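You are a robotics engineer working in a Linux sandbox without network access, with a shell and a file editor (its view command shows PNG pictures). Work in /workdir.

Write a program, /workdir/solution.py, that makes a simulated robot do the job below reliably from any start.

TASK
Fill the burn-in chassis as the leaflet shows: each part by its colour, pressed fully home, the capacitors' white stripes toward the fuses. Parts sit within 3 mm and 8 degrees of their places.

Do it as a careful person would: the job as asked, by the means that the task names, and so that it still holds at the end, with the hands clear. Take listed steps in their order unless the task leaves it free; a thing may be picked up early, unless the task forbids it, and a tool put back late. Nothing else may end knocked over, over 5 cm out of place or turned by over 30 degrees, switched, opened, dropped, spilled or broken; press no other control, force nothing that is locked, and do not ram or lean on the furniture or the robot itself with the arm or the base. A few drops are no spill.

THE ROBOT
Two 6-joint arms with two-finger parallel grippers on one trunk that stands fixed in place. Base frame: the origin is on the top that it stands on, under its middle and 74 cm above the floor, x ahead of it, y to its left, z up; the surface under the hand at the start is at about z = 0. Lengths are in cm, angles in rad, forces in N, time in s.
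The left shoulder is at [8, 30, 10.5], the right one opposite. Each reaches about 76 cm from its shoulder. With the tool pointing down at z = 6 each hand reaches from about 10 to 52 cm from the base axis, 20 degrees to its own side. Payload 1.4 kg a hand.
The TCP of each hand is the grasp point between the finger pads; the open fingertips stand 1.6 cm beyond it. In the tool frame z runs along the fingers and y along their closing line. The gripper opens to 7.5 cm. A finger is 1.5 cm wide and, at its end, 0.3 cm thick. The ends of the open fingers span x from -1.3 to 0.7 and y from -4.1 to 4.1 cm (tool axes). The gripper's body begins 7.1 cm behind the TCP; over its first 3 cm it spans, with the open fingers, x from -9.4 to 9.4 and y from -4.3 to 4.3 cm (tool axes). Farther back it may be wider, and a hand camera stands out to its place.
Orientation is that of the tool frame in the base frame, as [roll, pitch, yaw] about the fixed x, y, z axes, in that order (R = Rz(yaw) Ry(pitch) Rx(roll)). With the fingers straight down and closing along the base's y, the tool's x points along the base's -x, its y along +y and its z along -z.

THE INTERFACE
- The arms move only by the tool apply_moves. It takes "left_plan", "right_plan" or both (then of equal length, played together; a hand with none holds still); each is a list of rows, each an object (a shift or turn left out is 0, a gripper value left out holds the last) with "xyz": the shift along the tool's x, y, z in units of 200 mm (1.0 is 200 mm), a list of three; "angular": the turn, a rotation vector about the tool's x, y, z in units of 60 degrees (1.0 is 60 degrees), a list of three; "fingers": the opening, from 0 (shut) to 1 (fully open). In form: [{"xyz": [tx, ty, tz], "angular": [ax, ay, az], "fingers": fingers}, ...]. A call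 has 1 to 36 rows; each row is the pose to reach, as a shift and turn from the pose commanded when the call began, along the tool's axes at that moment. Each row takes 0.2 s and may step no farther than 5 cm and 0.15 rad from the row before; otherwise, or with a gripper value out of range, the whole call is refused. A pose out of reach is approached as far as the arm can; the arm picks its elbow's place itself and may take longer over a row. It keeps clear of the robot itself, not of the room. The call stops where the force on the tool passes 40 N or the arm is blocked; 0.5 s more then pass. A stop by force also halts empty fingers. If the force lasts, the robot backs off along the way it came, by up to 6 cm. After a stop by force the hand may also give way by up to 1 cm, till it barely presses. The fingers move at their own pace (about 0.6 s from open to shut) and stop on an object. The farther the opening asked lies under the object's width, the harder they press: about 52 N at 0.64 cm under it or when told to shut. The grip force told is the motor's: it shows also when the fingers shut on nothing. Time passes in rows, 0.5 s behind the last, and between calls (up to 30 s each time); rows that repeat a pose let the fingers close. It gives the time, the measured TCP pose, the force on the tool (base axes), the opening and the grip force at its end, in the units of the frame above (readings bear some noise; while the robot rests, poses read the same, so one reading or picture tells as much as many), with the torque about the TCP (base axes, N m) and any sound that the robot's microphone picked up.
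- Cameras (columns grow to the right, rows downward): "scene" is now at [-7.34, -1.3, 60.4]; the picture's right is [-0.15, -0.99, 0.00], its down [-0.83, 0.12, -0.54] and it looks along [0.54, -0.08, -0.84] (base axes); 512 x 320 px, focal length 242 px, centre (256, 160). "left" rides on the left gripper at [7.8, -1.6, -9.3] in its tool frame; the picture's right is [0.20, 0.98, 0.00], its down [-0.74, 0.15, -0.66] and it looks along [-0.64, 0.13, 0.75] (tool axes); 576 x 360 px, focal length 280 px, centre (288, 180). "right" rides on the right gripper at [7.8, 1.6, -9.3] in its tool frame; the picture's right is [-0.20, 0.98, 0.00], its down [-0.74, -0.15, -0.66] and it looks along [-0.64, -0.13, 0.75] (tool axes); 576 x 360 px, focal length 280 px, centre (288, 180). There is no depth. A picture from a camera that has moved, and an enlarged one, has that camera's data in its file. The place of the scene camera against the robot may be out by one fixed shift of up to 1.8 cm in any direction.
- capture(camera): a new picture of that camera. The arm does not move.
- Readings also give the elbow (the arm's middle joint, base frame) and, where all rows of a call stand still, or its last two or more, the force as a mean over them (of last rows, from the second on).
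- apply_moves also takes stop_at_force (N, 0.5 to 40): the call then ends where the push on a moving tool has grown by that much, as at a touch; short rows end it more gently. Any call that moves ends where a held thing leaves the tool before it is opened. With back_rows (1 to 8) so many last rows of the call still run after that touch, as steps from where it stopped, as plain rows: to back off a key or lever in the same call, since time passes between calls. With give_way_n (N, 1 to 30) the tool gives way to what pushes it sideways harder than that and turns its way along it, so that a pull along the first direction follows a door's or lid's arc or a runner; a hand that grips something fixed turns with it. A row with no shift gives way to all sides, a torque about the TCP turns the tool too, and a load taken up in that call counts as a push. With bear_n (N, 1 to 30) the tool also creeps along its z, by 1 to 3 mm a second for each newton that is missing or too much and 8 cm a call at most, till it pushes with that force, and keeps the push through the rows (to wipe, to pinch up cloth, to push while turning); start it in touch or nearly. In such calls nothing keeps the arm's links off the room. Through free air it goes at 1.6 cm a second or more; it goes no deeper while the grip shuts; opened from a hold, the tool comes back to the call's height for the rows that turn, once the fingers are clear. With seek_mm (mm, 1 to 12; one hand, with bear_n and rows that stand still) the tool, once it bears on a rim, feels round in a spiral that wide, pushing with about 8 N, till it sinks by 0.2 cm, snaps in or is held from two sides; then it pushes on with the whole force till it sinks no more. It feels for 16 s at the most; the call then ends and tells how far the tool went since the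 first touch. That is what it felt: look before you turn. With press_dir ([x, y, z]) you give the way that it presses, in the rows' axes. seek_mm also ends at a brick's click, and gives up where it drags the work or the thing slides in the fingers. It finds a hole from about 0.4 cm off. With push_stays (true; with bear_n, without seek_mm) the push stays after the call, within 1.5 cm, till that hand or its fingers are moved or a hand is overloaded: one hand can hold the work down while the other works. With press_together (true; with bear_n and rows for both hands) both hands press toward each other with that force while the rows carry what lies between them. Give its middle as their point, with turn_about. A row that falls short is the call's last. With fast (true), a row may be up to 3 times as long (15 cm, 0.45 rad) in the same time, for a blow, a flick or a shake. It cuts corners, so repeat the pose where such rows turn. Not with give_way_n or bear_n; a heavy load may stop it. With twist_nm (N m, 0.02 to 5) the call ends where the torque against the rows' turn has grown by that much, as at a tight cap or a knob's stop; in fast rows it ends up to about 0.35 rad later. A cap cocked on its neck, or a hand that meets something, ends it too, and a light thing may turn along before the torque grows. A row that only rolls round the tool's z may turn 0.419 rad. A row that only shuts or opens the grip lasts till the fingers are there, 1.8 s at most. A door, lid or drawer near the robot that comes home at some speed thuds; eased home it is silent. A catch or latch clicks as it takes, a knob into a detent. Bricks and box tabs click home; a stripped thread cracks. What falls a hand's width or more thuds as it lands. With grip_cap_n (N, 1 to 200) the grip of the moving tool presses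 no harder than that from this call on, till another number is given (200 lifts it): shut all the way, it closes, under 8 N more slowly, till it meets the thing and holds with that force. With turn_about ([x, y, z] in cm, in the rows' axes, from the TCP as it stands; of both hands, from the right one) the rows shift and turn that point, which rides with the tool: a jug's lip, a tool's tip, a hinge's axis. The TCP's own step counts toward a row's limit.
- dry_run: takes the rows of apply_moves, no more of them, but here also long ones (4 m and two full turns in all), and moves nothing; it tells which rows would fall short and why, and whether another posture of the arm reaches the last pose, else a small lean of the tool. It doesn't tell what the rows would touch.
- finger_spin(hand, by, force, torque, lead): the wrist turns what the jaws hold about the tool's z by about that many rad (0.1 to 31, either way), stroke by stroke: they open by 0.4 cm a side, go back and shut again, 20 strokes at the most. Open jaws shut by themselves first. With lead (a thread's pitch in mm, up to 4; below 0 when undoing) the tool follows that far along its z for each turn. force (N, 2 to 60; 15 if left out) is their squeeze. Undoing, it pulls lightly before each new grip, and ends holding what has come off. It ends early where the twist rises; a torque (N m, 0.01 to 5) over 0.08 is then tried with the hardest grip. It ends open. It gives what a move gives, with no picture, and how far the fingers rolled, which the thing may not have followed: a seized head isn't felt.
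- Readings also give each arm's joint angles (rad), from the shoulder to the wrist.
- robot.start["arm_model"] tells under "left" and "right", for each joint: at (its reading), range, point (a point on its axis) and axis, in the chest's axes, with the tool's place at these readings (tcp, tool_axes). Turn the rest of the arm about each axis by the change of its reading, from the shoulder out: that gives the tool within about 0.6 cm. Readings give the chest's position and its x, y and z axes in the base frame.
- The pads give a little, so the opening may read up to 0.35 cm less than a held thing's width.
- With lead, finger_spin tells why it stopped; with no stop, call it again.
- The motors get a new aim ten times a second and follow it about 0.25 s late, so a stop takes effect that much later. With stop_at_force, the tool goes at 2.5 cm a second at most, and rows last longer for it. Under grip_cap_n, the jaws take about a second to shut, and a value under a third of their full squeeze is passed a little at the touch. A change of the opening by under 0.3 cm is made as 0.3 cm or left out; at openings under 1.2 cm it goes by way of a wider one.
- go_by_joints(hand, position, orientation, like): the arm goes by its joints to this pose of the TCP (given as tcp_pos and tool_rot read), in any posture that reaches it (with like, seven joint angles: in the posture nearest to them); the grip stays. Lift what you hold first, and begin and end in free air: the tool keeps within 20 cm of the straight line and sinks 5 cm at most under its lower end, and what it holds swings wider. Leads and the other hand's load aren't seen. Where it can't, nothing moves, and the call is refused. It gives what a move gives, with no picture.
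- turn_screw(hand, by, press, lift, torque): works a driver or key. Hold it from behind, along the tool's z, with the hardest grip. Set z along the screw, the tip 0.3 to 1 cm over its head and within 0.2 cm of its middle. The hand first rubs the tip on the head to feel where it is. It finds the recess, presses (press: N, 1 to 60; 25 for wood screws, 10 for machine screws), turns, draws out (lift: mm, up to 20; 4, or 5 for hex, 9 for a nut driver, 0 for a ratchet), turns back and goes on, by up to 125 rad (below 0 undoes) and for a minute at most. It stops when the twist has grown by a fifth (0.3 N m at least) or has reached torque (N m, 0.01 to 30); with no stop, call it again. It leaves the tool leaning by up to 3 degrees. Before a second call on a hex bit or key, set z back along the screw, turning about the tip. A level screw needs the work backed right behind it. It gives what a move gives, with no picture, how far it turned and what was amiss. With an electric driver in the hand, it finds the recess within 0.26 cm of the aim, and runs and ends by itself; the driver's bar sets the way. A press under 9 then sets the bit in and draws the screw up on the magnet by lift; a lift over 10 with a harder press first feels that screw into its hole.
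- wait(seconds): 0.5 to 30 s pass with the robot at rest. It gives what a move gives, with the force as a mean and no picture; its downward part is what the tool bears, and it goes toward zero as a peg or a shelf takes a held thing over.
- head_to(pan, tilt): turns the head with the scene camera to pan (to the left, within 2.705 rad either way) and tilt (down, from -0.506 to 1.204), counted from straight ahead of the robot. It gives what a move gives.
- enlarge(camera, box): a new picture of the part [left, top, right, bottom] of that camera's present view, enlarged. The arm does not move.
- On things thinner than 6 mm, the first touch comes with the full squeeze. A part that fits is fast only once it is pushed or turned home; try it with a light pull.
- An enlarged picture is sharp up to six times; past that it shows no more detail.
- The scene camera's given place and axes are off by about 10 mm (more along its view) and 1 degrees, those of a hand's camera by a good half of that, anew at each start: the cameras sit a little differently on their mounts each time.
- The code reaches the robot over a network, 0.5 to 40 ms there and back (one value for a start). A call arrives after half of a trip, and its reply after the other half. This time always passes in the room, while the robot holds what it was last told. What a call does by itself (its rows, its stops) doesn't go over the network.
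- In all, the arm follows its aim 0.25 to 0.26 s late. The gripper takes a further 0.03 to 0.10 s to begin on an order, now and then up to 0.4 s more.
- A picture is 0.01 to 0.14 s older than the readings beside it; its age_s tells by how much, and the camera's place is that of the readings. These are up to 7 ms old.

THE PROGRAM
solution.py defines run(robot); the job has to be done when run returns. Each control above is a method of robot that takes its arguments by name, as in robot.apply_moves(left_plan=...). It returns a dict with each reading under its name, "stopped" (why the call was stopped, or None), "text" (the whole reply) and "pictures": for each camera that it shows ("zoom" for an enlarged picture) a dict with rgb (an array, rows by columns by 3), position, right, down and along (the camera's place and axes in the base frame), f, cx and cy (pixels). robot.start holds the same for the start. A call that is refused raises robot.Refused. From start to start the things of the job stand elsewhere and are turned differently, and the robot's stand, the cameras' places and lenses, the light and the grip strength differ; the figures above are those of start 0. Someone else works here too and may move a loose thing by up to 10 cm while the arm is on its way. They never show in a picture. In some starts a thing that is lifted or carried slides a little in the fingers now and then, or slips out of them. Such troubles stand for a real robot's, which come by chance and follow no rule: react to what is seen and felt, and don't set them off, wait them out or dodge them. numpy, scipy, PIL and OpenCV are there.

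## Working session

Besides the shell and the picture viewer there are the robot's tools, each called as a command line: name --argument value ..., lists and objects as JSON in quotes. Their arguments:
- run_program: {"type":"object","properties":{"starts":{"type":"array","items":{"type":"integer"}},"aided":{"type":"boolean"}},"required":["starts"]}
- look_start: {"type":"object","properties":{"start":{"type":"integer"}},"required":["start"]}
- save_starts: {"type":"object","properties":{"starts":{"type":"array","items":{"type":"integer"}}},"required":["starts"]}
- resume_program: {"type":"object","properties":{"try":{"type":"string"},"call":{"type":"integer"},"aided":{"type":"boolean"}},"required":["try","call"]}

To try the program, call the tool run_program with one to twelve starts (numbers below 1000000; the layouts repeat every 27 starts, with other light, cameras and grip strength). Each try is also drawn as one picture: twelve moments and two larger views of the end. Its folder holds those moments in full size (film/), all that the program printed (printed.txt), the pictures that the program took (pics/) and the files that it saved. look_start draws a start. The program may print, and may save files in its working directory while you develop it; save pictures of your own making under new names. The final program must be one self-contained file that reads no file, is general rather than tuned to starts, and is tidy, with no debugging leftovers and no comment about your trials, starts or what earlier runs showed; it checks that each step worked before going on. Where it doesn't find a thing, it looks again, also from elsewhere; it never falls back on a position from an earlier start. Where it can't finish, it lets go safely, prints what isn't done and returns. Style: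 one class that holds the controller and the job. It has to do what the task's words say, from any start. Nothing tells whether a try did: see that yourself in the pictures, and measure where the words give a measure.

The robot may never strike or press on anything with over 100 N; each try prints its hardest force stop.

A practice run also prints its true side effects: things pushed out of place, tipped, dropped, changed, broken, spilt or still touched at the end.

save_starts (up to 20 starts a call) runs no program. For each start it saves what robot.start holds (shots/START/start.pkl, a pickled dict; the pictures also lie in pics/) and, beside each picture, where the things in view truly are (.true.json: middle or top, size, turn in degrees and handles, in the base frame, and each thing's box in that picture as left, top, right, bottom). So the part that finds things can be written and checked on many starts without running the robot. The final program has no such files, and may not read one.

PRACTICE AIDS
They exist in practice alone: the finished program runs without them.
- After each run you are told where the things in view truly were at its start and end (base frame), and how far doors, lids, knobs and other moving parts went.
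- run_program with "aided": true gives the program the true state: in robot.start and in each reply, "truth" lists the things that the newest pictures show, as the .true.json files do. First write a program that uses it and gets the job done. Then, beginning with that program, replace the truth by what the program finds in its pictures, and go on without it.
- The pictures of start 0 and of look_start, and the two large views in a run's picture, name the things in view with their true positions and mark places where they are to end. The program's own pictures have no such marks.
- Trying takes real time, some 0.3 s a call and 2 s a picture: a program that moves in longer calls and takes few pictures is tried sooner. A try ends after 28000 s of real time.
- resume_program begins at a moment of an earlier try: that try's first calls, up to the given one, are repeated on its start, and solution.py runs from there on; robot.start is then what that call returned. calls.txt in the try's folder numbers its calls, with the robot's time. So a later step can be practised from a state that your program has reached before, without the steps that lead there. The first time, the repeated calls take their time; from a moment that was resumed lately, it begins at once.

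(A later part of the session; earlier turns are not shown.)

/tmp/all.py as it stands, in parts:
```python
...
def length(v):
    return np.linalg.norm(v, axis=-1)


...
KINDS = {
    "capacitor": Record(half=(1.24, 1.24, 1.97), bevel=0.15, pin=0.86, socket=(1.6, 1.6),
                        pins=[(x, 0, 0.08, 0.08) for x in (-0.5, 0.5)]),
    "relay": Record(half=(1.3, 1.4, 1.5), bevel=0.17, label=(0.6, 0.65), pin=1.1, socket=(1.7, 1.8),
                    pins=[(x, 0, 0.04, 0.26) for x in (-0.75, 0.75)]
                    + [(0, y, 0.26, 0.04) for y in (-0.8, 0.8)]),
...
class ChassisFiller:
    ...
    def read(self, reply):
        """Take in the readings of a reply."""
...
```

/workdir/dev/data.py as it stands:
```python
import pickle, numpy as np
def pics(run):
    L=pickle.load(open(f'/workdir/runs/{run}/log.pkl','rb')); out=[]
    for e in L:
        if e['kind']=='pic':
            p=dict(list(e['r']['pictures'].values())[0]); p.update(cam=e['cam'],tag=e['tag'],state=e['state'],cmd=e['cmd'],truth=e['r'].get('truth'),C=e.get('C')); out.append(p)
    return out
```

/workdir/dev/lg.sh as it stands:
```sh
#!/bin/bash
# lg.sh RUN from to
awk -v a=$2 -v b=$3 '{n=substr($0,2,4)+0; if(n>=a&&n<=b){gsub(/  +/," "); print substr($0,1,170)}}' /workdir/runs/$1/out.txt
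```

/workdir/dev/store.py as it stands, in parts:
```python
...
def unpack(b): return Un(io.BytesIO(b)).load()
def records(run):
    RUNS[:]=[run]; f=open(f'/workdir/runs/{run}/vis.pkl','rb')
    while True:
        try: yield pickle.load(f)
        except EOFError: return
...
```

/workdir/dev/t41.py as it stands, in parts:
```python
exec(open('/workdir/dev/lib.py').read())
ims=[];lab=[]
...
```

```bash
cd /workdir; cat src/30_vision.py; cat dev/lib.py dev/trace.py; ls dev | tr '\n' ' '
```

```text
# ---------------------------------------------------------------- vision

# Hue, its range to either side, and least saturation, once the picture is white balanced.
HUES = {"red": (0, 10, 0.33), "orange": (23, 10, 0.27), "brown": (19, 11, 0.2),
        "yellow": (50, 9, 0.42), "blue": (220, 22, 0.33), "green": (150, 35, 0.17)}
DARK_PRINT = ("orange", "yellow")  # parts of other colours bear a white print
BOARD_COLOUR = np.array([0.9, 1.0, 1.07])
FAR = 999.0


def camera_pose(picture):
    axes = np.array([picture["right"], picture["down"], picture["along"]]).T
    return rigid(Rotation.from_matrix(axes).as_matrix(), picture["position"])


def make_view(picture, pose, gains):
    """A white balanced picture with its camera's pose."""
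    rgb = cv2.GaussianBlur((picture["rgb"] * gains / 255).astype(np.float32), (0, 0), 0.8)
    return Record(rgb=rgb, hsv=cv2.cvtColor(rgb, cv2.COLOR_RGB2HSV), pose=pose, f=picture["f"],
                  centre=np.array([picture["cx"], picture["cy"]]) - 0.5,
                  size=np.array(rgb.shape[1::-1]), depth=np.full(rgb.shape[:2], FAR, np.float32))


def project(view, points):
    """The pixels and depths of points."""
    local = (points - view.pose[:3, 3]) @ view.pose[:3, :3]
    depth = np.maximum(local[..., 2], 0.5)
    return view.centre + view.f * local[..., :2] / depth[..., None], depth


def rays(view, pixels):
    """The rays through pixels, each one unit of depth long."""
    flat = (pixels - view.centre) / view.f
    return np.concatenate([flat, np.ones_like(flat[..., :1])], -1) @ view.pose[:3, :3].T


def on_level(view, pixels, z):
    """Where the rays through pixels meet a level plane."""
    ray = rays(view, pixels)
    return view.pose[:3, 3] + ray * (z - view.pose[2, 3]) / np.minimum(ray[..., 2:], -1e-3)


def in_frame(view, pixels, margin=0):
    return ((pixels >= margin) & (pixels <= view.size - 1 - margin)).all(-1)


def lookup(image, pixels):
    """The image's values at the pixels, given as rows by columns by 2."""
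    return cv2.remap(image, pixels.astype(np.float32), None, cv2.INTER_LINEAR, borderMode=cv2.BORDER_REPLICATE)


def depth_map(view, bodies):
    """How far off the nearest of the bodies is at each pixel."""
    depth = np.full(view.size[::-1] // 2, FAR, np.float32)
    for body in bodies:
        pixels, depths = project(view, body.points)
        low, high = np.zeros(2, int), view.size // 2
        if depths.min() > 0.5:
            low, high = np.clip([pixels.min(0) / 2 - 1, pixels.max(0) / 2 + 2], low, high).astype(int)
        if depths.max() > 0.5 and (high > low).all():
            cells = grid(range(low[1], high[1]), range(low[0], high[0]))[:, ::-1]
            patch = depth[low[1]:high[1], low[0]:high[0]]
            hits = pierce(body, view.pose[:3, 3], rays(view, cells * 2 + 0.5))
            np.minimum(patch, hits.reshape(patch.shape), out=patch)
    return cv2.resize(depth, tuple(view.size), interpolation=cv2.INTER_NEAREST)


def mask_off(view, bodies):
    """The view with what lies behind the bodies marked as hidden."""
    return Record(**{**vars(view), "depth": depth_map(view, bodies)})


def reframed(view, frame):
    """The view with its camera's pose given in another frame."""
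    return Record(**{**vars(view), "pose": invert(frame) @ view.pose})


def tint(view, colour):
    """How surely each pixel has the colour, from 0 to 1."""
    hue, saturation, value = cv2.split(view.hsv)
    if colour == "white":
        return ramp(saturation, 0.3, 0.12) * ramp(value, 0.2, 0.6)
    middle, width, least = HUES[colour]
    sure = ramp(abs((hue - middle + 180) % 360 - 180), width + 3, width - 3)
    sure *= ramp(saturation, least - 0.06, least + 0.06) * ramp(saturation * value, 0.02, 0.05)
    vivid = np.maximum(ramp(saturation, 0.53, 0.63) * ramp(value, 0.3, 0.48), ramp(value, 0.6, 0.72))
    return sure * {"orange": 0.75 + 0.25 * vivid, "brown": 1 - vivid}.get(colour, 1)


def morph(image, operation, size):
    return cv2.morphologyEx(image, operation, np.ones([int(size / 2) * 2 + 3] * 2, np.uint8))


def evidence(view, shape, colour, scale):
    """How much each pixel speaks for each look of a patch, at so many pixels to the cm."""
    _, saturation, value = cv2.split(view.hsv)
    own, whiteness, level = tint(view, colour), value * (1 - saturation), value + 0.05
    grey = ramp(saturation, 0.13, 0.07) * ramp(value, 0.28, 0.4)
    against = 1 - 0.5 * np.maximum(ramp(saturation, 0.4, 0.55), ramp(value, 0.3, 0.2))
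    glint = ramp(morph(whiteness, cv2.MORPH_TOPHAT, shape.thin * scale) / level, 0.1, 0.3)
    notch = morph(own, cv2.MORPH_BLACKHAT, shape.thin * scale)
    strokes = morph(*(value, cv2.MORPH_BLACKHAT) if colour in DARK_PRINT else (whiteness, cv2.MORPH_TOPHAT), scale / 4)
    return np.stack([own - against * (1 - own),
                     0.4 * grey + 0.4 * ramp(saturation, 0.26, 0.1) - 0.2 - own,
                     0.9 * glint + notch - 0.55 - 1.1 * (1 - own) * ramp(saturation, 0.25, 0.45),
                     morph(ramp(strokes / level, 0.06, 0.2), cv2.MORPH_DILATE, scale / 5) - 0.5])


def agreement(view, maps, shape, skin, poses):
    """For each pose, the evidence summed over the pixels that the shape would cover."""
    local = (invert(view.pose) @ poses).astype(np.float32)
    patches = skin.T.astype(np.float32)
    x, y, z = (local[:, :3, :3] @ patches[:3] + local[:, :3, 3:]).swapaxes(0, 1)
    z = np.maximum(z, 0.5)
    u, v = x / z * np.float32(view.f) + np.float32(view.centre[0]), y / z * np.float32(view.f) + np.float32(view.centre[1])
    eye = invert(local)[:, :3, 3].astype(np.float32)
    facing = eye @ patches[3:6] - (patches[:3] * patches[3:6]).sum(0)
    pins = skin[:, 7] == METAL
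    if pins.any():
        way = eye[:, :, None] - patches[:3, pins] + 1e-6
        ends = (np.array([-1, 1])[:, None, None, None] * shape.half[:, None] - patches[:3, pins]) / way
        facing[:, pins] *= np.maximum(ends.min(0).max(1), 0) > ends.max(0).min(1)
    width, height = view.size
    inside = (u > 0) & (u < width - 1) & (v > 0) & (v < height - 1)
    index = np.where(inside, (v + 0.5).astype(np.int32) * width + (u + 0.5).astype(np.int32), 0)
    seen = inside & (facing > 0) & (z < view.depth.take(index) + 0.25)
    votes = maps.take(index + skin[:, 7].astype(np.int32) * width * height)
    mirror = ramp(facing / np.sqrt(x * x + y * y + z * z), 0.65, 0.3) * (skin[:, 7] == TINT)
    votes += mirror * (0.1 - votes.clip(max=0.1)) * shape.gloss  # a slanting surface mirrors other colours
    return (votes * seen * facing * patches[6] / (z * z * z)).sum(1) * view.f ** 2


def climb(score, poses, scatter, keep, rng, rounds=12):
    """Improve the best of the poses by ever smaller random steps; the best come first."""
    values = np.concatenate([score(batch) for batch in np.array_split(poses, len(poses) // 400 + 1)])
    best = np.argsort(-values)[:keep]
    poses, values = poses[best], values[best]
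    for size in np.geomspace(1, 0.15, rounds):
        steps = rng.normal(size=(len(poses), 12, 6)) * scatter * size * (rng.random((len(poses), 12, 6)) < 0.6)
        trials = nudge(poses[:, None], steps)
        results = score(trials.reshape(-1, 4, 4)).reshape(len(poses), -1)
        better = results.max(1) > values
        poses[better] = trials[better, results.argmax(1)[better]]
        values = np.maximum(values, results.max(1))
    return poses[np.argsort(-values)]


def outline(view, shape, pose):
    """Points on the border of the shape's tinted area, and its outward normals in the picture."""
    points, normals = [], []
    covered = np.zeros(view.depth.shape, np.uint8)
    for piece in shape.pieces:
        piece = carry(pose, piece)
        pixels, depth = project(view, piece)
        if depth.min() < 2 or not in_frame(view, pixels, -20).any():
            continue
        ring = cv2.convexHull(pixels.astype(np.float32), returnPoints=False)[:, 0]
        cv2.fillConvexPoly(covered, pixels[ring].round().astype(np.int32), 1)
        ring = np.r_[ring, ring[0]]
        sides = np.diff(pixels[ring], axis=0)
        arc = np.r_[0, np.cumsum(length(sides))]
        stops = np.arange(1, arc[-1], 4.0)
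        points.append(np.stack([np.interp(stops, arc, piece[ring, i]) for i in range(3)], 1))
        normals.append(unit(sides[np.searchsorted(arc, stops) - 1]) @ [[0, -1], [1, 0]])
    if not points:
        return np.zeros((0, 3)), np.zeros((0, 2))
    points, normals = np.concatenate(points), np.concatenate(normals)
    keep = lookup(covered, (project(view, points)[0] + 2 * normals)[None])[0] == 0
    if shape.name == "capacitor":
        keep &= ~on_stripe(carry(invert(pose), points), 0.3)
    elif shape.name == "chassis":
        keep &= carry(invert(pose), points)[:, 2] > SOCKET_TOP - 0.02  # the shaded sides have no clear edge
    else:  # a face that is seen nearly edge on mirrors what lies behind it
        sight = unit(view.pose[:3, 3] - points)
        out = normals @ view.pose[:3, :2].T
        out = unit(out - sight * np.sum(out * sight, 1, keepdims=True)) @ pose[:3, :3]
        facing = np.sum(np.sign(out) * (abs(out) > 0.96) * (sight @ pose[:3, :3]), 1)
        keep &= (facing < 0.015) | (facing > 0.2)
    spots = carry(pose, shape.marks[:, :3])
    across, up = shape.marks[:, 3:6] @ pose[:3, :3].T, shape.marks[:, 6:] @ pose[:3, :3].T
    along = project(view, spots + 0.01 * np.cross(up, across))[0] - project(view, spots)[0]
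    sight = view.pose[:3, 3] - spots
    facing = np.sum(sight * up, 1) > length(sight) * np.maximum(0.3, 9 * length(sight) / view.f)
    return np.r_[points[keep], spots[facing]], np.r_[normals[keep], unit(along[facing]) @ [[0, 1], [-1, 0]]]


def edges(view, shape, pose, inner, reach):
    """Match the outline to the picture's edges, within the reach in cm.

    Gives how each point's pixel moves along its normal as the pose is nudged, how far off its
    edge is, and how clear that is.
    """
    points, normals = outline(view, shape, pose)
    pixels, depth = project(view, points)
    keep = in_frame(view, pixels, 5)
    if keep.any():
        for offset in (-3, 0, 4):
            keep &= depth < lookup(view.depth, (pixels + offset * normals).round()[None])[0] + 0.3
    if not keep.any():
        return np.zeros((0, 6)), np.zeros(0), np.zeros(0)
    points, normals, pixels, depth = points[keep], normals[keep], pixels[keep], depth[keep]
    span = np.maximum(reach * view.f / depth, 2)[:, None]
    steps = np.arange(-int(span.max()) - 3, int(span.max()) + 4)
    lines = pixels[:, None] + steps[:, None] * normals[:, None]
    sideways = normals[:, None, ::-1] * [1.2, -1.2]
    colours = sum(lookup(view.rgb, lines + side * sideways) for side in (-1, 0, 1)) / 3
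    slope = length(colours[:, 3:-1] - colours[:, 1:-3])
    member = lookup(inner, lines)
    drop = np.clip(member[:, :-6] - member[:, 6:], 0.33 * shape.gloss, 1)
    before, here, after = slope[:, :-2], slope[:, 1:-1], slope[:, 2:]
    steps = steps[3:-3]
    merit = np.sqrt(here) * drop * (here >= before) * (here > after) * ramp(abs(steps), span * 2, 0)
    best = np.arange(len(points)), (merit * (abs(steps) <= span)).argmax(1)
    peak = 0.5 * (after - before)[best] / np.maximum((2 * here - before - after)[best], 1e-6)
    clarity = ramp(drop[best], 0.15, 0.6) * ramp(here[best], 0.01, 0.08) * (merit[best] > 0)
    slant = np.sum(normals * (pixels - view.centre), 1) / view.f
    pull = (np.c_[normals, -slant] * (view.f / depth)[:, None]) @ view.pose[:3, :3].T
    return np.c_[pull, np.cross(points - pose[:3, 3], pull)], steps[best[1]] + np.clip(peak, -1, 1), clarity


def refine(views, shape, colour, pose, slack, reaches=(0.35, 0.25, 0.15, 0.08, 0.05), prior=None, shifts=None):
    """Fit the shape's outline to the views, near the prior pose by the slack of each step.

    Views after the first may be off by a shift of their own. Gives the pose, these shifts,
    how many outline points match an edge, and their share of the visible ones.
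    """
    prior = pose if prior is None else prior
    inner = [tint(view, colour) for view in views]
    shifts = np.zeros((len(views), 3)) if shifts is None else shifts
    stiffness = 1 / np.r_[slack, np.full(3 * len(views) - 3, 0.1)] ** 2
    for reach in reaches:
        rows, misses, weights = [], [], []
        for i, view in enumerate(views):
            pulls, miss, clarity = edges(view, shape, shift(shifts[i]) @ pose, inner[i], reach)
            rows.append(np.concatenate([pulls] + [pulls[:, :3] * (i == k) for k in range(1, len(views))], 1))
            misses.append(miss)
            weights.append(clarity)
        rows, misses, weights = map(np.concatenate, (rows, misses, weights))
        scale = np.maximum(length(rows[:, :3]) * reach / 3, 0.9)
        drift = np.r_[gap(prior, pose), shifts[1:].ravel()]
        step = np.zeros(len(drift))
        for _ in range(5):
            trust = weights / (1 + ((misses - rows @ step) / scale) ** 2) ** 1.5 * 0.5
            belief = stiffness / (1 + stiffness * (drift + step) ** 2 / 9)
            information = rows.T * trust @ rows + np.diag(belief)
            step = np.linalg.solve(information, rows.T * trust @ misses - belief * drift)
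        pose = nudge(pose, step[:6])
        shifts[1:] += step[6:].reshape(-1, 3)
    matched = np.sum((abs(misses - rows @ step) < 1.5) & (weights > 0.2))
    return Record(pose=pose, shifts=shifts, matched=matched, share=matched / max(len(misses), 1))


def fit_chassis(view, rng, doubt):
    """A fit that gives the camera's pose by the chassis, or None; the view's may be off by the doubt."""
    pose, reaches = np.eye(4), (0.3, 0.2, 0.12, 0.08, 0.05)
    slack = doubt * np.array([1, 1, 0.6, 0.02, 0.02, 0.025])
    if doubt > 0.4:
        maps = 2 * np.stack([tint(view, "green"), tint(view, "white")]) - 1
        seeds = nudge(pose, rng.normal(size=(int(1200 * doubt), 6)) * slack)
        pose = climb(lambda poses: agreement(view, maps, CHASSIS, CHASSIS.coarse, poses),
                     seeds, slack / 3, 8, rng)[0]
        reaches = (0.9, 0.7, 0.5) + reaches
    fit = refine([view], CHASSIS, "white", pose, slack, reaches)
    fit.camera = invert(fit.pose) @ view.pose
    return fit if fit.share > 0.45 and fit.matched * fit.share > 30 else None


def board_colours(view):
    """The colours, with green as 1, of the kit board in a located and masked view."""
    pixels, depth = project(view, grid(spread(15, 1.5) - 1, spread(35, 1.5), [BOARD_TOP]))
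    seen = in_frame(view, pixels, 2) & (depth < lookup(view.depth, pixels[None])[0] + 0.3)
    colours = lookup(view.rgb, pixels[None])[0]
    colours = colours[seen & (colours.min(1) > 0.25) & (colours.max(1) < 0.97)]
    return colours / colours[:, 1:2]


def clearance(shape, poses, bodies):
    return distance(bodies, carry(poses, shape.probes), 1.5).min(-1)


def plausibility(shape, poses, bodies):
    """How well loose parts in these poses would rest among the bodies; 0 is best."""
    points = carry(poses, np.r_[shape.probes, shape.tips])
    room = distance(bodies, points, 1.5)
    sunk = np.maximum(-room[:, :len(shape.probes)].min(1) - 0.15, -points[..., 2].min(1) - 0.15)
    spans = (points - poses[:, None, :3, 3]) @ drum(1, [0], 8).T - 4 * np.maximum(room - 0.15, 0)[..., None]
    toppling = -spans.max(1).min(1)
    upright = abs(poses[:, 2, :3])
    lean = np.sqrt(np.maximum(1 - upright.max(1) ** 2, 0))
    if shape.name == "capacitor":
        lean = np.minimum(upright[:, 2], length(upright[:, :2]))
    return -0.6 * np.maximum(sunk, 0) - 0.12 * toppling.clip(0, 3) - 0.04 * ramp(lean, 0.05, 0.25)


def witness(view, shape, colour, pose):
    """What a view has to say on a part near this pose."""
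    scale = view.f / project(view, pose[:3, 3])[1]
    return Record(view=view, shape=shape, area=shape.area * scale ** 2, maps=evidence(view, shape, colour, scale))


def rate(seen, poses, fine=False):
    """How well each of the poses agrees with a witness; about 1 for a clear match."""
    return agreement(seen.view, seen.maps, seen.shape, seen.shape.fine if fine else seen.shape.coarse, poses) / seen.area


def resting_poses(view, shape, pixel, bodies, rng):
    """Poses in which a part that shows at the pixel could rest on the bodies."""
    faces = np.r_[about(EY, np.arange(4) * np.pi / 2), about(EX, [-np.pi / 2, np.pi / 2])]
    rolls = about(EZ, np.arange(0, 6.2, np.pi / 4) if shape.name == "capacitor" else np.zeros(1))
    flat = about(EZ, np.arange(0, 6.2, np.pi / 12))[:, None, None] @ faces[:, None] @ rolls
    spins = np.r_[flat.reshape(-1, 3, 3), Rotation.random(900, random_state=rng).as_matrix()]
    spots = np.array([on_level(view, pixel, z) for z in np.arange(0.5, 7.5, 0.4)])
    free = distance(bodies, spots) > 0.2
    poses = rigid(spins[:, None], spots[free][:10] if free.any() else spots[-1:])
    fits = clearance(shape, poses, bodies) > -0.25
    poses = poses[np.arange(len(poses)), np.where(fits.any(1), fits.argmax(1), -1)]
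    return nudge(poses, rng.normal(size=(len(poses), 6)) * [0.35, 0.35, 0, 0, 0, 0])


def distinct(shape, poses, count):
    """The first few of the poses that differ in more than the part's symmetry."""
    chosen = []
    for pose in poses:
        if all(apart(shape, pose, other) > 0.45 for other in chosen) and len(chosen) < count:
            chosen.append(pose)
    return chosen


def apart(shape, first, second):
    """How far the part's corners are from each other in two poses."""
    twins = [second] if shape.name == "capacitor" else [second, second @ HALF_TURN]
    return min(length(carry(first, shape.body.points) - carry(twin, shape.body.points)).max() for twin in twins)


def vote(seen, pose):
    """How well the witness agrees with each way round that a part with the outline of this pose may be."""
    return rate(seen, pose @ seen.shape.turns, True)


def best_shift(seen, pose):
    """The shift across the line of sight that best lays the pose on a witness."""
    steps = grid(*[np.linspace(-0.8, 0.8, 9)] * 2) @ seen.view.pose[:3, :2].T
    return steps[np.argmax(rate(seen, shift(steps) @ pose) - 0.08 * length(steps))]


def fit_loose(views, shape, colour, seeds, bodies, rng):
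    """The pose of a loose part that best explains the views, searched for from the seeds."""
    witnesses = [witness(view, shape, colour, seeds[0]) for view in views]
    scatter = np.array([0.25, 0.25, 0.2, 0.15, 0.15, 0.15])
    guesses = []
    for seen in witnesses:
        def score(poses):
            return rate(seen, poses) + plausibility(shape, poses, bodies)
        found = distinct(shape, climb(score, seeds, scatter, 30, rng), 4)
        twins = np.concatenate([pose @ shape.turns for pose in found[:2]])
        guesses += found + distinct(shape, climb(score, twins, scatter / 2, 16, rng, 6), 6)
    fits = []
    for guess in distinct(shape, guesses, 20):
        shifts = np.array([best_shift(seen, guess) for seen in witnesses])
        fit = refine(views, shape, colour, shift(shifts[0]) @ guess, [0.15, 0.15, 0.08, 0.06, 0.06, 0.06],
                     shifts=shifts - shifts[0])
        fit.ratings = [rate(seen, shift([offset]) @ fit.pose, True)[0] for seen, offset in zip(witnesses, fit.shifts)]
        fit.score = (fit.ratings[0] + 0.7 * np.maximum(fit.ratings[1:], 0).sum()) / (0.3 + 0.7 * len(views))
        fit.score += 0.15 * fit.share + plausibility(shape, fit.pose[None], bodies)[0] - 0.1 * length(fit.shifts).max()
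        fits.append(fit)
    fit = max(fits, key=lambda fit: fit.score)
    fit.votes = sum(vote(seen, shift(offset) @ fit.pose) for seen, offset in zip(witnesses, fit.shifts))
    return fit
import glob,sys,pickle,time
sys.path.insert(0,'/workdir/dev')
open('/tmp/all.py','w').write(''.join(open(_f).read() for _f in sorted(glob.glob('/workdir/src/*.py')))); exec(compile(open('/tmp/all.py').read(),'/tmp/all.py','exec'))
from data import pics
from mont import mont
np.set_printoptions(suppress=True,linewidth=200,precision=2)
def overlay(view,shape,pose,img=None,col=(255,0,255),k=1):
    if img is None: img=cv2.resize((view.rgb[...,::-1]*255).clip(0,255).astype(np.uint8),None,fx=k,fy=k,interpolation=cv2.INTER_CUBIC)
    P,n=outline(view,shape,pose); uv,z=project(view,P)
    if len(uv):
        vis=z<lookup(view.depth,uv[None])[0]+.3
        for p,v in zip((uv+.5)*k-.5,vis): cv2.circle(img,tuple(int(x) for x in (p*8).round()),6,col if v else (120,120,120),-1,cv2.LINE_AA,3)
    if shape.name!='chassis':
        kd=KINDS[shape.name]
        for x,y,_,_ in kd.pins:
            a=(project(view,carry(pose,[[x,y,kd.half[2]],[x,y,kd.half[2]+kd.pin]]))[0]+.5)*k-.5; cv2.line(img,*[tuple(int(t) for t in (p*8).round()) for p in a],(0,255,0),1,cv2.LINE_AA,3)
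    return img
def wire(view,bodies,img,k=1,col=(0,255,255)):
    for b in bodies:
        P=b.points; on=np.abs(P@b.planes[:,:3].T+b.planes[:,3])<2e-3
        for i in range(len(P)):
            for j in range(i):
                if (on[i]&on[j]).sum()>=2:
                    uv,z=project(view,P[[i,j]])
                    if z.min()>1: cv2.line(img,*[tuple(int(t) for t in ((p+.5)*k-.5).round().clip(-9999,9999)) for p in uv],col,1,cv2.LINE_AA)
    return img
def readT(s,h): return rigid(Rotation.from_euler('xyz',s[h+'_tool_rot']).as_matrix(),s[h+'_tcp_pos'])
def bgr(p,k=1): return cv2.resize(p['rgb'][...,::-1].copy(),None,fx=k,fy=k,interpolation=cv2.INTER_CUBIC)
def load(path,robot=None):
    j=ChassisFiller.__new__(ChassisFiller); j.__dict__.update(pickle.load(open('/workdir/runs/'+path,'rb'))); j.robot=robot; return j
import json
from mont import picfile
def oldview(run,n,pose,gains):
    f=picfile(run,n); p=json.load(open(f[:-4]+'.json')); p['rgb']=cv2.imread(f)[...,::-1]
    if 'f' not in p: print(p.keys())
    return make_view(p,pose,gains)
def G(lean,roll,at): return rigid(about(EY,np.radians(lean))@about(EZ,np.radians(roll)),at)
def gd(g): return 'lean%4.0f roll%4.0f at %s'%(np.degrees(np.arctan2(g[0,2],g[2,2])),np.degrees(np.arctan2(g[1,0],g[1,1])),g[:3,3])
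exec(open('/workdir/dev/store.py').read())


# ---- dev tracing of the whole job
def gd(g): return 'lean%4.0f roll%4.0f at %s'%(np.degrees(np.arctan2(g[0,2],g[2,2])),np.degrees(np.arctan2(g[1,0],g[1,1])),g[:3,3])
def truth_of(part,pose,j):
    if not SPY.truth: return ''
    org=j.__dict__.get('_org')
    c=[t for t in SPY.truth if part.colour in t['name'] and part.shape.name in t['name']]
    if not c or org is None: return ''
    k=KINDS[part.shape.name]; mid=carry(pose,[[0,0,k.pin/2]])[0]+org
    P=np.array([t['centre'] for t in c],float); return 'err %s'%(mid-P[length(P-mid).argmin()])
def trace(j,keep=False):
    C=ChassisFiller; G=globals()
    def wrap(name,pre=None,post=None):
        f=getattr(C,name)
        def g(self,*a,**k):
            if pre: pre(*a,**k)
            r=f(self,*a,**k)
            if post: post(r,*a,**k)
            return r
        setattr(C,name,g)
    def wrapf(name,post):
        f=G[name]
        def g(*a,**k):
            r=f(*a,**k); post(r,*a,**k); return r
        G[name]=g
    def record(name):
        f=G[name]
        def g(*a,**k):
            args=pack([x for x in a if not isinstance(x,np.random.Generator)]); r=f(*a,**k)
            out=r.pose if hasattr(r,'pose') else r
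            note(name,args=args,out=out,truth=SPY.truth,org=j.__dict__.get('_org'),tools=[j.tool(x) for x in j.arms],widths=[x.width for x in j.arms]); return r
        G[name]=g
    for name in ('fit_held','fit_offered','recognise','seated_height'): record(name)
    def org():
        c=invert(j.stand)[:2,3]; cand=np.array([(37.5,-6),(37.5,-11),(37.5,-16),(32.5,-21),(32.5,-11),(32.5,-16),(32.5,-6),(37.5,-21)]); j._org=np.r_[cand[length(cand-c).argmin()],0]
    wrap('find_chassis',post=lambda r:org())
    wrap('prepare',post=lambda r:say('prepared',[(p.colour[:3],p.shape.name[:3],'%.2f'%(p.merit/p.shape.area)) for p in j.loose]))
    wrap('survey',post=lambda r:say('survey',len(j.loose)))
    wrap('look_closer',pre=lambda p:say('look_closer',p))
    def ck(tag):
        j._c=j.__dict__.get('_c',0)+1; dump(j,f's{SPY.n}.pkl'); return tag
    wrap('pick',pre=lambda p:say(ck('PICK'),p.socket,p.arm.name,p.part.colour,p.part.pose[:3,3],'cost %.2f'%p.cost,'TIGHT'*int(p.tight),gd(p.grip),'tilt %.0f open %.1f'%(np.degrees(np.arccos(-p.tool[2,2])),p.opening)))
    wrap('push',pre=lambda p:say(ck('PUSH'),p.arm.name,p.part.colour,p.part.pose[:3,3],p.way,'cost %.2f'%p.cost))
    wrap('locate',post=lambda r,arm,p:say('  located',p.colour,p.shape.name,p.pose[:3,3],p.pose[:3,2],'m %.2f'%(p.merit/p.shape.area),truth_of(p,p.pose,j)))
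    wrap('close_on',pre=lambda arm,p,tool:j.__dict__.update(_goal=(arm.name,tool)),post=lambda r,arm,p,tool:say('  closed',arm.name,'w %.2f'%arm.width,gd(r.pose),'miss',gap(np.eye(4),invert(tool)@j.tool(arm))[:3]))
    wrapf('fit_held',lambda r,view,p,w,rng:say('  held',gd(r.pose),'score %.2f share %.2f shown %.2f moved %.2f'%(r.score,r.share,r.shown,apart(p.shape,r.pose,p.pose))))
    wrap('check_grip',post=lambda r,arm:(lambda t:t and say('      ',t))(truth_of(arm.held,j.tool(arm)@arm.held.pose,j)))
    wrap('hand_over',pre=lambda g,c:say(ck('PASS'),g.name,'cost %.2f'%c.min()))
    wrap('plan_meeting',post=lambda r,g,c:say('  meeting',r[0],gd(r[1]),'room %.2f'%hand_room(g.held.shape,g.held.pose[None],r[1][None])[0,0]))
    wrap('find_offered',post=lambda r,t:say('  offered',gap(j.tool(j.other(t))@j.other(t).held.pose,r)*[1,1,1,57,57,57]))
    wrap('seat',pre=lambda arm,s:say(ck('SEAT'),s,arm.name,gd(arm.held.pose)))
    def pins(r,arm,bias):
        P=r[0]@r[1]; s=min(SOCKETS,key=lambda s:length(P[:2,3]-j.home(s)[:2,3])); T=j.home(s)@shift(arm.held.shape.half[2]*EZ)
        say('    pins',gap(T,P)*[10,10,10,57,57,57],'grip',arm.held.pose[:3,3],truth_of(arm.held,r[0]@shift(bias)@arm.held.pose,j))
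    wrap('sight_pins',post=pins)
    wrap('press',pre=lambda arm,p,*f:say('  press',f))
    wrap('relax',pre=lambda arm:abs(arm.force[2])>9 and say('      F',arm.force))
    wrap('press_home',pre=lambda s:say(ck('PRESS'),s),post=lambda r,s:say('DONE',s,truth_of(j.placed[s],j.home(s),j)))
    def insp(r,arm,s):
        p=j.placed[s]; say('  proud %.2f'%r[0],arm.name,'tilt %.0f'%np.degrees(np.arccos(-r[1][2,2])),'drift',gap(r[1],j.tool(arm))[:3],truth_of(p,j.home(s),j))
    wrap('inspect',post=insp)
    wrap('put_down',pre=lambda arm:say(ck('PUT'),arm.name))
    wrap('recover',pre=lambda:ck('REC'))
    A=C.align; FC=G['fit_chassis']; L=[]
    def fc(view,rng,doubt):
        r=FC(view,rng,doubt); L.append((doubt,)+((int(r.matched),round(float(r.share),2)) if r else ())); return r
    G['fit_chassis']=fc
    def align(self,eye,view):
        L.clear(); c=self.chassis; p=view.pose; r=A(self,eye,view)
        if len(L)>1 or c is not self.chassis or not r: say('    align',eye.name,L,gap(np.eye(4),self.chassis)[[0,1,5]]*[1,1,57],[(t['centre'],t['yaw']) for t in SPY.truth or [] if 'chassis' in t['name']])
        note('align',view=view,prior=p,chassis=c,after=self.chassis,fits=list(L),eye=eye.name,truth=SPY.truth,org=j.__dict__.get('_org')); return r
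    C.align=align
    def pr(*a):
        say('**',*a)
        if 'the fingers did not' in str(a[-1]) and 'behind' not in str(a[-1]):
            arm=j.arms[j._goal[0]=='right']; say('   miss',gap(np.eye(4),invert(j._goal[1])@j.tool(arm))*[1,1,1,57,57,57],'w %.2f'%arm.width,'F',arm.force)
    G['print']=pr
base.py ctl.py ctx.py data.py e1.py e10.py e11.py e12.py e13.py e2.py e3.py e4.py e5.py e6.py e7.py e8.py e9.py ed.py f1.py fitcal.py full.py harness.py kin.py lg.sh lib.py mk.sh mont.py r1.py r2.py s1.py sm.py store.py t1.py t10.py t11.py t12.py t13.py t14.py t15.py t2.py t20.py t21.py t22.py t23.py t24.py t25.py t26.py t27.py t28.py t29.py t3.py t30.py t31.py t32.py t33.py t34.py t35.py t36.py t37.py t38.py t39.py t4.py t40.py t41.py t5.py t6.py t7.py t8.py t9.py trace.py vis0.py vis1.py x1.py x2.py x3.py x4.py 
```

```bash
cd /workdir; cat src/35_find.py; cat dev/store.py dev/harness.py dev/full.py dev/mk.sh; ls runs | tail -12
```

```text
def blobs(mask, least):
    """The pixels of each patch of the mask that has at least this area, largest first."""
    _, labels, stats, _ = cv2.connectedComponentsWithStats(mask.astype(np.uint8))
    areas = stats[1:, cv2.CC_STAT_AREA]
    return [np.argwhere(labels == i + 1)[:, ::-1] * 1.0 for i in np.argsort(-areas) if areas[i] >= least]


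def chassis_guesses(view):
    """Poses that the chassis may have, but for a half turn, by the green patches in a view in the base frame."""
    for pixels in blobs(tint(view, "green") > 0.5, 200)[:3]:
        centre, size, angle = cv2.minAreaRect(on_level(view, pixels, PANEL_TOP)[:, :2].astype(np.float32))
        yaw = np.radians(angle + 90 * (size[0] > size[1]))
        if 20 < max(size) < 40:
            yield rigid(about(EZ, yaw), (*centre, 0))


def leaflet_panels(view):
    """The pixels of the corners of green patches behind the chassis, and the sheet's pose by each."""
    for pixels in blobs(tint(view, "green") > 0.5, 4e-3 * view.f ** 2)[:6]:
        ray = rays(view, pixels)
        upright = ray[:, :0:-1] / ray[:, :1]
        quad = pixels[(upright / upright.std(0) @ np.sign(PANEL_CORNERS).T).argmax(0)]
        spots = on_level(view, quad, np.repeat(PANEL_LEVELS, 2)[:, None])
        across = (spots[1] - spots[0] + spots[3] - spots[2]) / 2
        if spots[:, 0].min() > CHASSIS_HALF[0] + 2 and abs(length(across) - PANEL_WIDTH) < 1.5:
            yaw = np.arctan2(-across[0], across[1])
            yield quad, rigid(about(EZ, yaw), spots.mean(0) * (1, 1, 0))


def read_panel(view, quad):
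    """The colour for each socket as a green panel shows it; None if it is not the view from above."""
    mapping = cv2.getPerspectiveTransform(PANEL_CORNERS.astype(np.float32), quad.astype(np.float32))
    patch = grid(spread(1.5, 0.1), spread(1.5, 0.1))
    pixels = {socket: cv2.perspectiveTransform((patch + (x, y))[None], mapping)
              for socket, (_, x, y) in SOCKETS.items()}
    colours = {}
    for name, choices in COLOURS.items():
        places = {socket: pixels[socket] for socket in SOCKETS if SOCKETS[socket][0] == name}
        if len(choices) == 1 and min(lookup(tint(view, choices[0]), at).mean() for at in places.values()) < 0.1:
            return None
        blueness = np.array([lookup(view.rgb, at)[0].mean(0) @ (-1, 0, 1) for at in places.values()])
        if len(choices) == 2 and np.ptp(blueness) < 0.025:
            return None
        for socket, blue in zip(places, blueness > (blueness.min() + blueness.max()) / 2):
            colours[socket] = choices[0 if blue else -1]
    return colours


def fit_mount(views, width, mount):
    """The hand camera's pose on the tool, by its views of the shut and the open fingers; or None."""
    tips = [(0, APEX), (1, APEX + (width / 2 + 0.16) * EY), (1, APEX - (width / 2 + 0.16) * EY)]
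    views = [Record(**{**vars(view), "pose": mount}) for view in views]
    greys = [view.rgb[..., 0] for view in views]
    up = unit(np.diff(project(views[0], np.array([APEX - EY, APEX + EY]))[0], axis=0)[0]) @ [[0, -1], [1, 0]]
    seen = []
    for i, tip in tips:
        dark = (np.percentile(greys[i], 3) + np.median(greys[i][:100])) / 2
        patches = blobs((greys[i] < dark) & (greys[1 - i] > greys[i] * 1.5), 150)
        pixels = np.concatenate([np.zeros((0, 2))] + patches)
        pixels = pixels[length(pixels - project(views[i], tip)[0]) < 80]
        if not len(pixels):
            return None
        seen.append(pixels[pixels @ up > (pixels @ up).max() - 3].mean(0) + up * 1.5)

    def misses(step):
        views[0].pose = views[1].pose = nudge(mount, step)
        pixels = [project(views[i], tip)[0] for i, tip in tips]
        return np.r_[np.ravel(np.subtract(pixels, seen)), step / (0.6, 0.6, 0.6, 0.01, 0.01, 0.01)]

    fit = least_squares(misses, np.zeros(6))
    return nudge(mount, fit.x) if length(fit.fun) < 5 else None


def part_bodies(part):
    return [moved(part.shape.body, part.pose), moved(part.shape.pins, part.pose)]


def in_work_area(points):
    return (abs(points[..., :2] - WORK_AREA.centre) < WORK_AREA.half).all(-1)


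def lookalikes(colour):
    """The kinds and colours of the parts that may pass for one of this colour."""
    return next(kinds for kinds in LOOKALIKES.values() if colour in dict(kinds).values())


def coloured_spots(view, known):
    """The places and colours of what shows in the work area besides the known bodies, nearest first."""
    covered = cv2.dilate((depth_map(view, known) < FAR).astype(np.uint8), np.ones((7, 7), np.uint8))
    spots = []
    for colour in LOOKALIKES:
        mask = (tint(view, colour) > 0.5) & (covered == 0)
        inward = cv2.distanceTransform(mask.astype(np.uint8), cv2.DIST_L2, 3)
        for pixels in blobs(mask, 8):
            merit = lookup(inward, pixels[None, :30000])[0] - 0.2 * length(pixels[:30000] - pixels.mean(0))
            place = on_level(view, pixels[merit.argmax()], 2.0)
            area = len(pixels) * (project(view, place)[1] / view.f) ** 2
            if in_work_area(place) and 0.6 < area < 60:
                spots.append(Record(place=place, colour=colour))
    return sorted(spots, key=lambda spot: length(spot.place - view.pose[:3, 3]))


def recognise(views, place, colour, bodies, rng, guess=None):
    """The part that best explains a patch of the colour at this place in the first view, or None."""
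    parts = []
    for name, shade in lookalikes(colour):
        shape = SHAPES[name]
        seeds = resting_poses(views[0], shape, project(views[0], place)[0], bodies, rng)
        if guess is not None:
            near = nudge(guess, rng.normal(size=(8, 1, 6)) * (0.2, 0.2, 0.1, 0, 0, 0)) @ shape.turns
            seeds = np.r_[near.reshape(-1, 4, 4), seeds]
        fit = fit_loose(views, shape, shade, seeds, bodies, rng)
        if fit.share > 0.3 and fit.ratings[0] * shape.area > 1.2:
            parts.append(Record(shape=shape, colour=shade, pose=fit.pose, votes=fit.votes, merit=fit.score * shape.area))
    return max(parts, key=lambda part: part.merit, default=None)


def tinted_share(view, part, pose):
    """How much of the part's coloured surface shows its colour, if it has this pose; 1 if it is hidden."""
    scale = view.f / project(view, pose[:3, 3])[1]
    skin = part.shape.fine[part.shape.fine[:, 7] == TINT]
    own = tint(view, part.colour)
    votes, area = (agreement(view, image, part.shape, skin, pose[None])[0] for image in (own, np.ones_like(own)))
    return votes / area if area > 1.2 * scale ** 2 else 1.0


def still_there(view, part):
    """Whether the view leaves it open that the part lies where it was seen."""
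    if tinted_share(view, part, part.pose) > 0.35:
        return True
    fit = refine([view], part.shape, part.colour, part.pose, np.repeat((0.05, 0.02), 3), (0.15, 0.08, 0.05))
    return fit.share > 0.6 and tinted_share(view, part, fit.pose) > 0.1


# ---- dev: compact pickles; views are rebuilt from the pictures of the runs in RUNS
import pickle,glob,json,zlib,io,functools
RUNS=[]
@functools.lru_cache(8)
def _index(run):
    calls=[int(l.split()[0]) for l in open(f'/workdir/runs/{run}/calls.txt') if l.split()[-1] in('enlarge','capture')]
    fs=sorted((f for f in glob.glob(f'/workdir/runs/{run}/pics/*.png') if not f.split('/')[-1].startswith('000')),key=lambda f:int(f.split('/')[-1].split('_')[0]))
    return dict(zip(calls[len(calls)-len(fs):],fs))
def _view(n,pose,gains,depth):
    f=next(_index(r)[n] for r in RUNS if n in _index(r)); p=json.load(open(f[:-4]+'.json')); p['rgb']=cv2.imread(f)[...,::-1]
    v=_make_view(p,pose,gains); v.n=n; v.gains=gains
    v.depth=cv2.resize(np.frombuffer(zlib.decompress(depth),np.float16).reshape(v.size[::-1]//2).astype(np.float32),tuple(v.size),interpolation=cv2.INTER_NEAREST); return v
def _witness(view,name,colour,pose): return None
def _shape(name): return SHAPES[name]
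_make_view=make_view; _mkwitness=witness
class Pk(pickle.Pickler):
    def persistent_id(s,o):
        if type(o) is Record:
            d=vars(o)
            if 'hsv' in d: return ('_view',(o.n,o.pose,o.gains,zlib.compress(o.depth[::2,::2].astype(np.float16).tobytes(),1)))
            if 'pieces' in d and o.name in SHAPES: return ('_shape',(o.name,))
class Un(pickle.Unpickler):
    def persistent_load(s,p): return globals()[p[0]](*p[1])
def pack(o): b=io.BytesIO(); Pk(b,4).dump(o); return b.getvalue()
def unpack(b): return Un(io.BytesIO(b)).load()
def records(run):
    RUNS[:]=[run]; f=open(f'/workdir/runs/{run}/vis.pkl','rb')
    while True:
        try: yield pickle.load(f)
        except EOFError: return
def restore(path,robot=None,runs=()):
    RUNS[:]=[path.split('/')[0],*runs]; j=ChassisFiller.__new__(ChassisFiller); j.__dict__.update(unpack(open('/workdir/runs/'+path,'rb').read())); j.robot=robot; return j


# ---- dev harness
import time,traceback,sys,os,copy,builtins
np.set_printoptions(suppress=True,linewidth=220,precision=2)
OUT=open('out.txt','w'); VIS=open('vis.pkl','wb')
class Halt(BaseException): pass
class Spy:
    def __init__(s,r): s._r=r; s.start=r.start; s.Refused=r.Refused; s.n=0; s.limit=10**6; s.last=r.start; s.t=r.start.get('time_s',0); s.truth=r.start.get('truth')
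    def __getattr__(s,k):
        f=getattr(s._r,k)
        def g(**kw):
            if s.n>=s.limit: raise Halt()
            r=f(**kw); s.n+=1; s.last=r; s.t=r.get('time_s',s.t); s.truth=r.get('truth') or s.truth
            if r.get('stopped') or 'reach' in r['text'] or 'would' in r['text'] or 'sound' in r['text']: say('  !!',k,r.get('stopped'),[l[:150] for l in r['text'].split('\n') if 'row' in l and not r.get('stopped') or 'sound' in l])
            return r
        return g
SPY=None
def say(*a): builtins.print(f'[{SPY.n:4d} {SPY.t:6.1f}]',*a,file=OUT,flush=True)
def make_view(picture,pose,gains):
    v=_make_view(picture,pose,gains); v.n=SPY.n; v.gains=gains; return v
def make(robot,state=None,runs=()):
    global SPY
    SPY=Spy(robot)
    if state is None: return ChassisFiller(SPY)
    j=restore(state,SPY,runs); SPY.n=j.__dict__.pop('_n'); return j
def dump(j,name): open(name,'wb').write(pack({k:v for k,v in j.__dict__.items() if k!='robot'}|{'_n':SPY.n,'tables':{}}))
def note(kind,**k): pickle.dump((kind,SPY.n,pack(k)),VIS); VIS.flush()
def guard(j,f):
    try: f()
    except Halt: say('HALT')
    except Exception: say(traceback.format_exc()[-1200:])
    say('cpu %.0f'%time.process_time()); dump(j,'end.pkl')
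def run(robot):
    j=make(robot); trace(j); SPY.limit=LIMIT
    guard(j,j.work)
LIMIT=1400
#!/bin/bash
cd /workdir; if [ -z "$1" ]; then cat src/*.py > solution.py; else cat src/*.py dev/store.py dev/harness.py "$@" > solution.py; fi; python3 -m py_compile solution.py
034_start5
034_start8
035_start28
035_start29
035_start31
035_start33
035_start34
035_start36
035_start37
035_start43
035_start50
035_start52
```

```bash
cd /workdir; cat > dev/t42.py <<'E'
exec(open('/workdir/dev/lib.py').read())
for s in sys.argv[1:]:
    run='035_start'+s; last=None; first=None
    f=open(f'/workdir/runs/{run}/vis.pkl','rb')
    _v=_view; _view=lambda *a:None
    for kind,n,b in records(run):
        r=unpack(b); T=r.get('truth') or []
        d={t['name']:t for t in T if not any(k in t['name'] for k in KINDS)}
        if first is None:
            first=d; print(s,{k:(t['centre'],t.get('yaw'),t.get('size')) for k,t in d.items()})
        for k,t in d.items():
            key=(np.round(t['centre'],1).tolist(),round(t.get('yaw') or 0))
            last=last or {}
            if k in last and (length(np.subtract(last[k][0],key[0]))>0.25 or abs(last[k][1]-key[1])>1): print('  ',n,k,last[k],'->',key); last[k]=key
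            last.setdefault(k,key)
    _view=_v
E
python3 dev/t42.py 52 37 34 36 2>&1 | cut -c1-900
```

```text
52 {}
   323 burn-in chassis ([32.5, -11.0, 2.5], -90) -> ([32.9, -10.6, 2.5], -88)
37 {}
   628 burn-in chassis ([37.5, -11.0, 2.5], -90) -> ([36.7, -10.6, 2.5], -93)
34 {}
   883 burn-in chassis ([37.5, -11.0, 2.5], -90) -> ([38.1, -12.5, 2.5], -91)
   883 burn-in kit board ([36.5, -11.0, 1.3], -90) -> ([37.1, -12.4, 1.3], -91)
   919 burn-in kit board ([37.1, -12.4, 1.3], -91) -> ([38.4, -14.0, 1.3], -93)
   919 burn-in chassis ([38.1, -12.5, 2.5], -91) -> ([39.4, -14.1, 2.5], -92)
   940 burn-in leaflet ([64.0, -19.2, 13.3], -89) -> ([64.6, -19.4, 13.3], -90)
36 {}
   885 burn-in chassis ([37.5, -16.0, 2.5], -90) -> ([36.9, -16.3, 2.5], -89)
   885 burn-in kit board ([36.5, -16.0, 1.3], -90) -> ([35.9, -16.3, 1.3], -89)
   918 burn-in chassis ([36.9, -16.3, 2.5], -89) -> ([37.0, -23.0, 2.5], -84)
   918 burn-in kit board ([35.9, -16.3, 1.3], -89) -> ([36.0, -23.1, 1.3], -84)
```

```bash
cd /workdir; cat > dev/t42.py <<'E'
exec(open('/workdir/dev/lib.py').read())
_view=lambda *a:None
for s in sys.argv[1:]:
    run='035_start'+s; seen={}
    for kind,n,b in records(run):
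        r=unpack(b); T=r.get('truth') or []
        for t in T:
            if 'chassis' in t['name'] or 'board' in t['name']:
                key=(t['name'][8:],tuple(np.round(t['centre'],1).tolist()),round(t.get('yaw') or 0))
                seen.setdefault(key,[]).append(n)
    print(s)
    for k,v in seen.items(): print('  ',k,min(v),max(v),len(v))
E
python3 dev/t42.py 52 37 2>&1 | cut -c1-300; dev/lg.sh 035_start52 285 330 | cut -c1-200;  dev/lg.sh 035_start37 590 632 | cut -c1-200
```

```text
52
   ('chassis', (32.5, -11.0, 2.5), -90) 76 313 70
   ('kit board', (31.5, -11.0, 1.3), -90) 76 1370 372
   ('chassis', (32.9, -10.6, 2.5), -88) 323 1370 302
37
   ('chassis', (37.5, -11.0, 2.5), -90) 75 606 162
   ('kit board', (36.5, -11.0, 1.3), -90) 75 1184 320
   ('chassis', (36.7, -10.6, 2.5), -93) 628 1184 158
[ 285 391.9] held lean-102 roll-125 at [-0.08 0. 0.7 ] score 0.82 share 0.96 shown 0.95 moved 0.09
[ 285 391.9] err [ 0.15 -0.02 0.11]
[ 287 395.7] offered [ 0.05 0.03 -0.03 -0.14 1.3 -0.53]
[ 289 397.3] offered [-0.1 -0.16 0.19 -0.36 -0.22 0.4 ]
[ 295 404.4] closed left w 2.38 lean 36 roll -30 at [1.15 0. 2.07] miss [-0.02 0.1 -0.02]
[ 299 408.2] held lean 35 roll -31 at [ 1.27 -0. 2.07] score 0.71 share 0.92 shown 0.88 moved 0.18
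[ 299 408.2] err [ 0.08 -0.13 0.22]
[ 300 412.2] SEAT C4 left lean 35 roll -31 at [ 1.27 -0. 2.07]
[ 303 415.9] held lean 34 roll -31 at [1.25 0. 2.09] score 0.66 share 0.89 shown 0.87 moved 0.04
[ 303 415.9] err [0.28 0.07 0.11]
[ 306 418.5] pins [-0.59 2.31 2.92 0.96 0.29 0.37] grip [1.23 0.01 2.06] err [ 0.15 -0.01 -0.01]
[ 309 420.6] pins [ 0. -0.1 3.29 0.42 0.57 0.88] grip [1.23 0.01 2.07] err [ 0.12 -0.03 -0.07]
[ 310 423.1] press (16,)
[ 311 425.0] F [-1. 1.1 15.4]
[ 313 425.9] pins [ 0.78 -0.25 -3.55 0.8 0.62 0.99] grip [1.23 0.01 2.07] err [ 0.1 0.04 -0.06]
[ 313 425.9] press (21, 27, 33)
[ 316 431.8] F [-7.2 9.8 28.9]
[ 320 436.1] PRESS C4
[ 323 445.2] align right [(0.3,), (0.8, 269, 0.9)] [0.51 0.23 1.13] [([32.9, -10.6, 2.5], -88.0)]
[ 323 445.2] proud 0.21 right tilt 1 drift [-0.06 -0.01 -0.07] err [ 0.12 -0.37 -0.16]
[ 327 450.3] press (22, 36)
[ 329 454.1] F [-0.2 1.6 29.1]
[ 590 829.8] pins [-0.28 -1.96 4.91 -0.36 -0.85 0.44] grip [0.76 0.01 1.59] err [-0.21 -0.01 0.14]
[ 593 831.9] pins [-0.22 -0.07 4.86 0.61 -0.8 -0.71] grip [0.76 0.01 1.59] err [-0.2 -0.05 0.14]
[ 596 834.0] pins [-0.75 -0.62 2.73 -0. -0.67 0.6 ] grip [0.76 0.01 1.61] err [-0.25 -0.09 0.12]
[ 599 836.1] pins [-0.92 -0.66 3.01 0.01 -0.55 0.56] grip [0.76 0.01 1.59] err [-0.26 -0.09 0.15]
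[ 602 838.2] pins [ 0.12 -1.09 5. -0.23 -0.9 0.98] grip [0.77 0. 1.59] err [-0.27 -0.03 0.15]
[ 603 840.6] press (16,)
[ 604 842.5] F [-3.2 6.9 14. ]
[ 606 843.5] pins [ 0.31 -0.68 1.42 0.26 -0.89 0.83] grip [0.75 0.01 1.61] err [-0.25 -0. 0.09]
[ 608 845.5] press (21, 27, 33)
[ 611 851.3] F [-2.6 3.8 31.7]
[ 615 856.4] PRESS K3
[ 616 859.4] !! apply_moves stopped in row 10 (left hand): the held thing left the tool; the commanded pose is now the measured one []
[ 618 860.8] ** Setback: stopped in row 10 (left hand): the held thing left the tool; the commanded pose is now the measured one
[ 621 866.1] align scene [(0.3,), (0.8, 204, 0.83)] [-0.81 0.43 -3.41] []
[ 626 866.1] survey 6
[ 626 866.1] PRESS K3
[ 628 871.5] align right [(0.3, 251, 0.85)] [-0.64 0.17 -3.6 ] [([36.7, -10.6, 2.5], -93.0)]
[ 628 871.5] proud 0.17 right tilt 1 drift [0. 0.01 0.07] err [ 0.19 -0.32 -0.05]
[ 632 876.2] press (22, 36)
```

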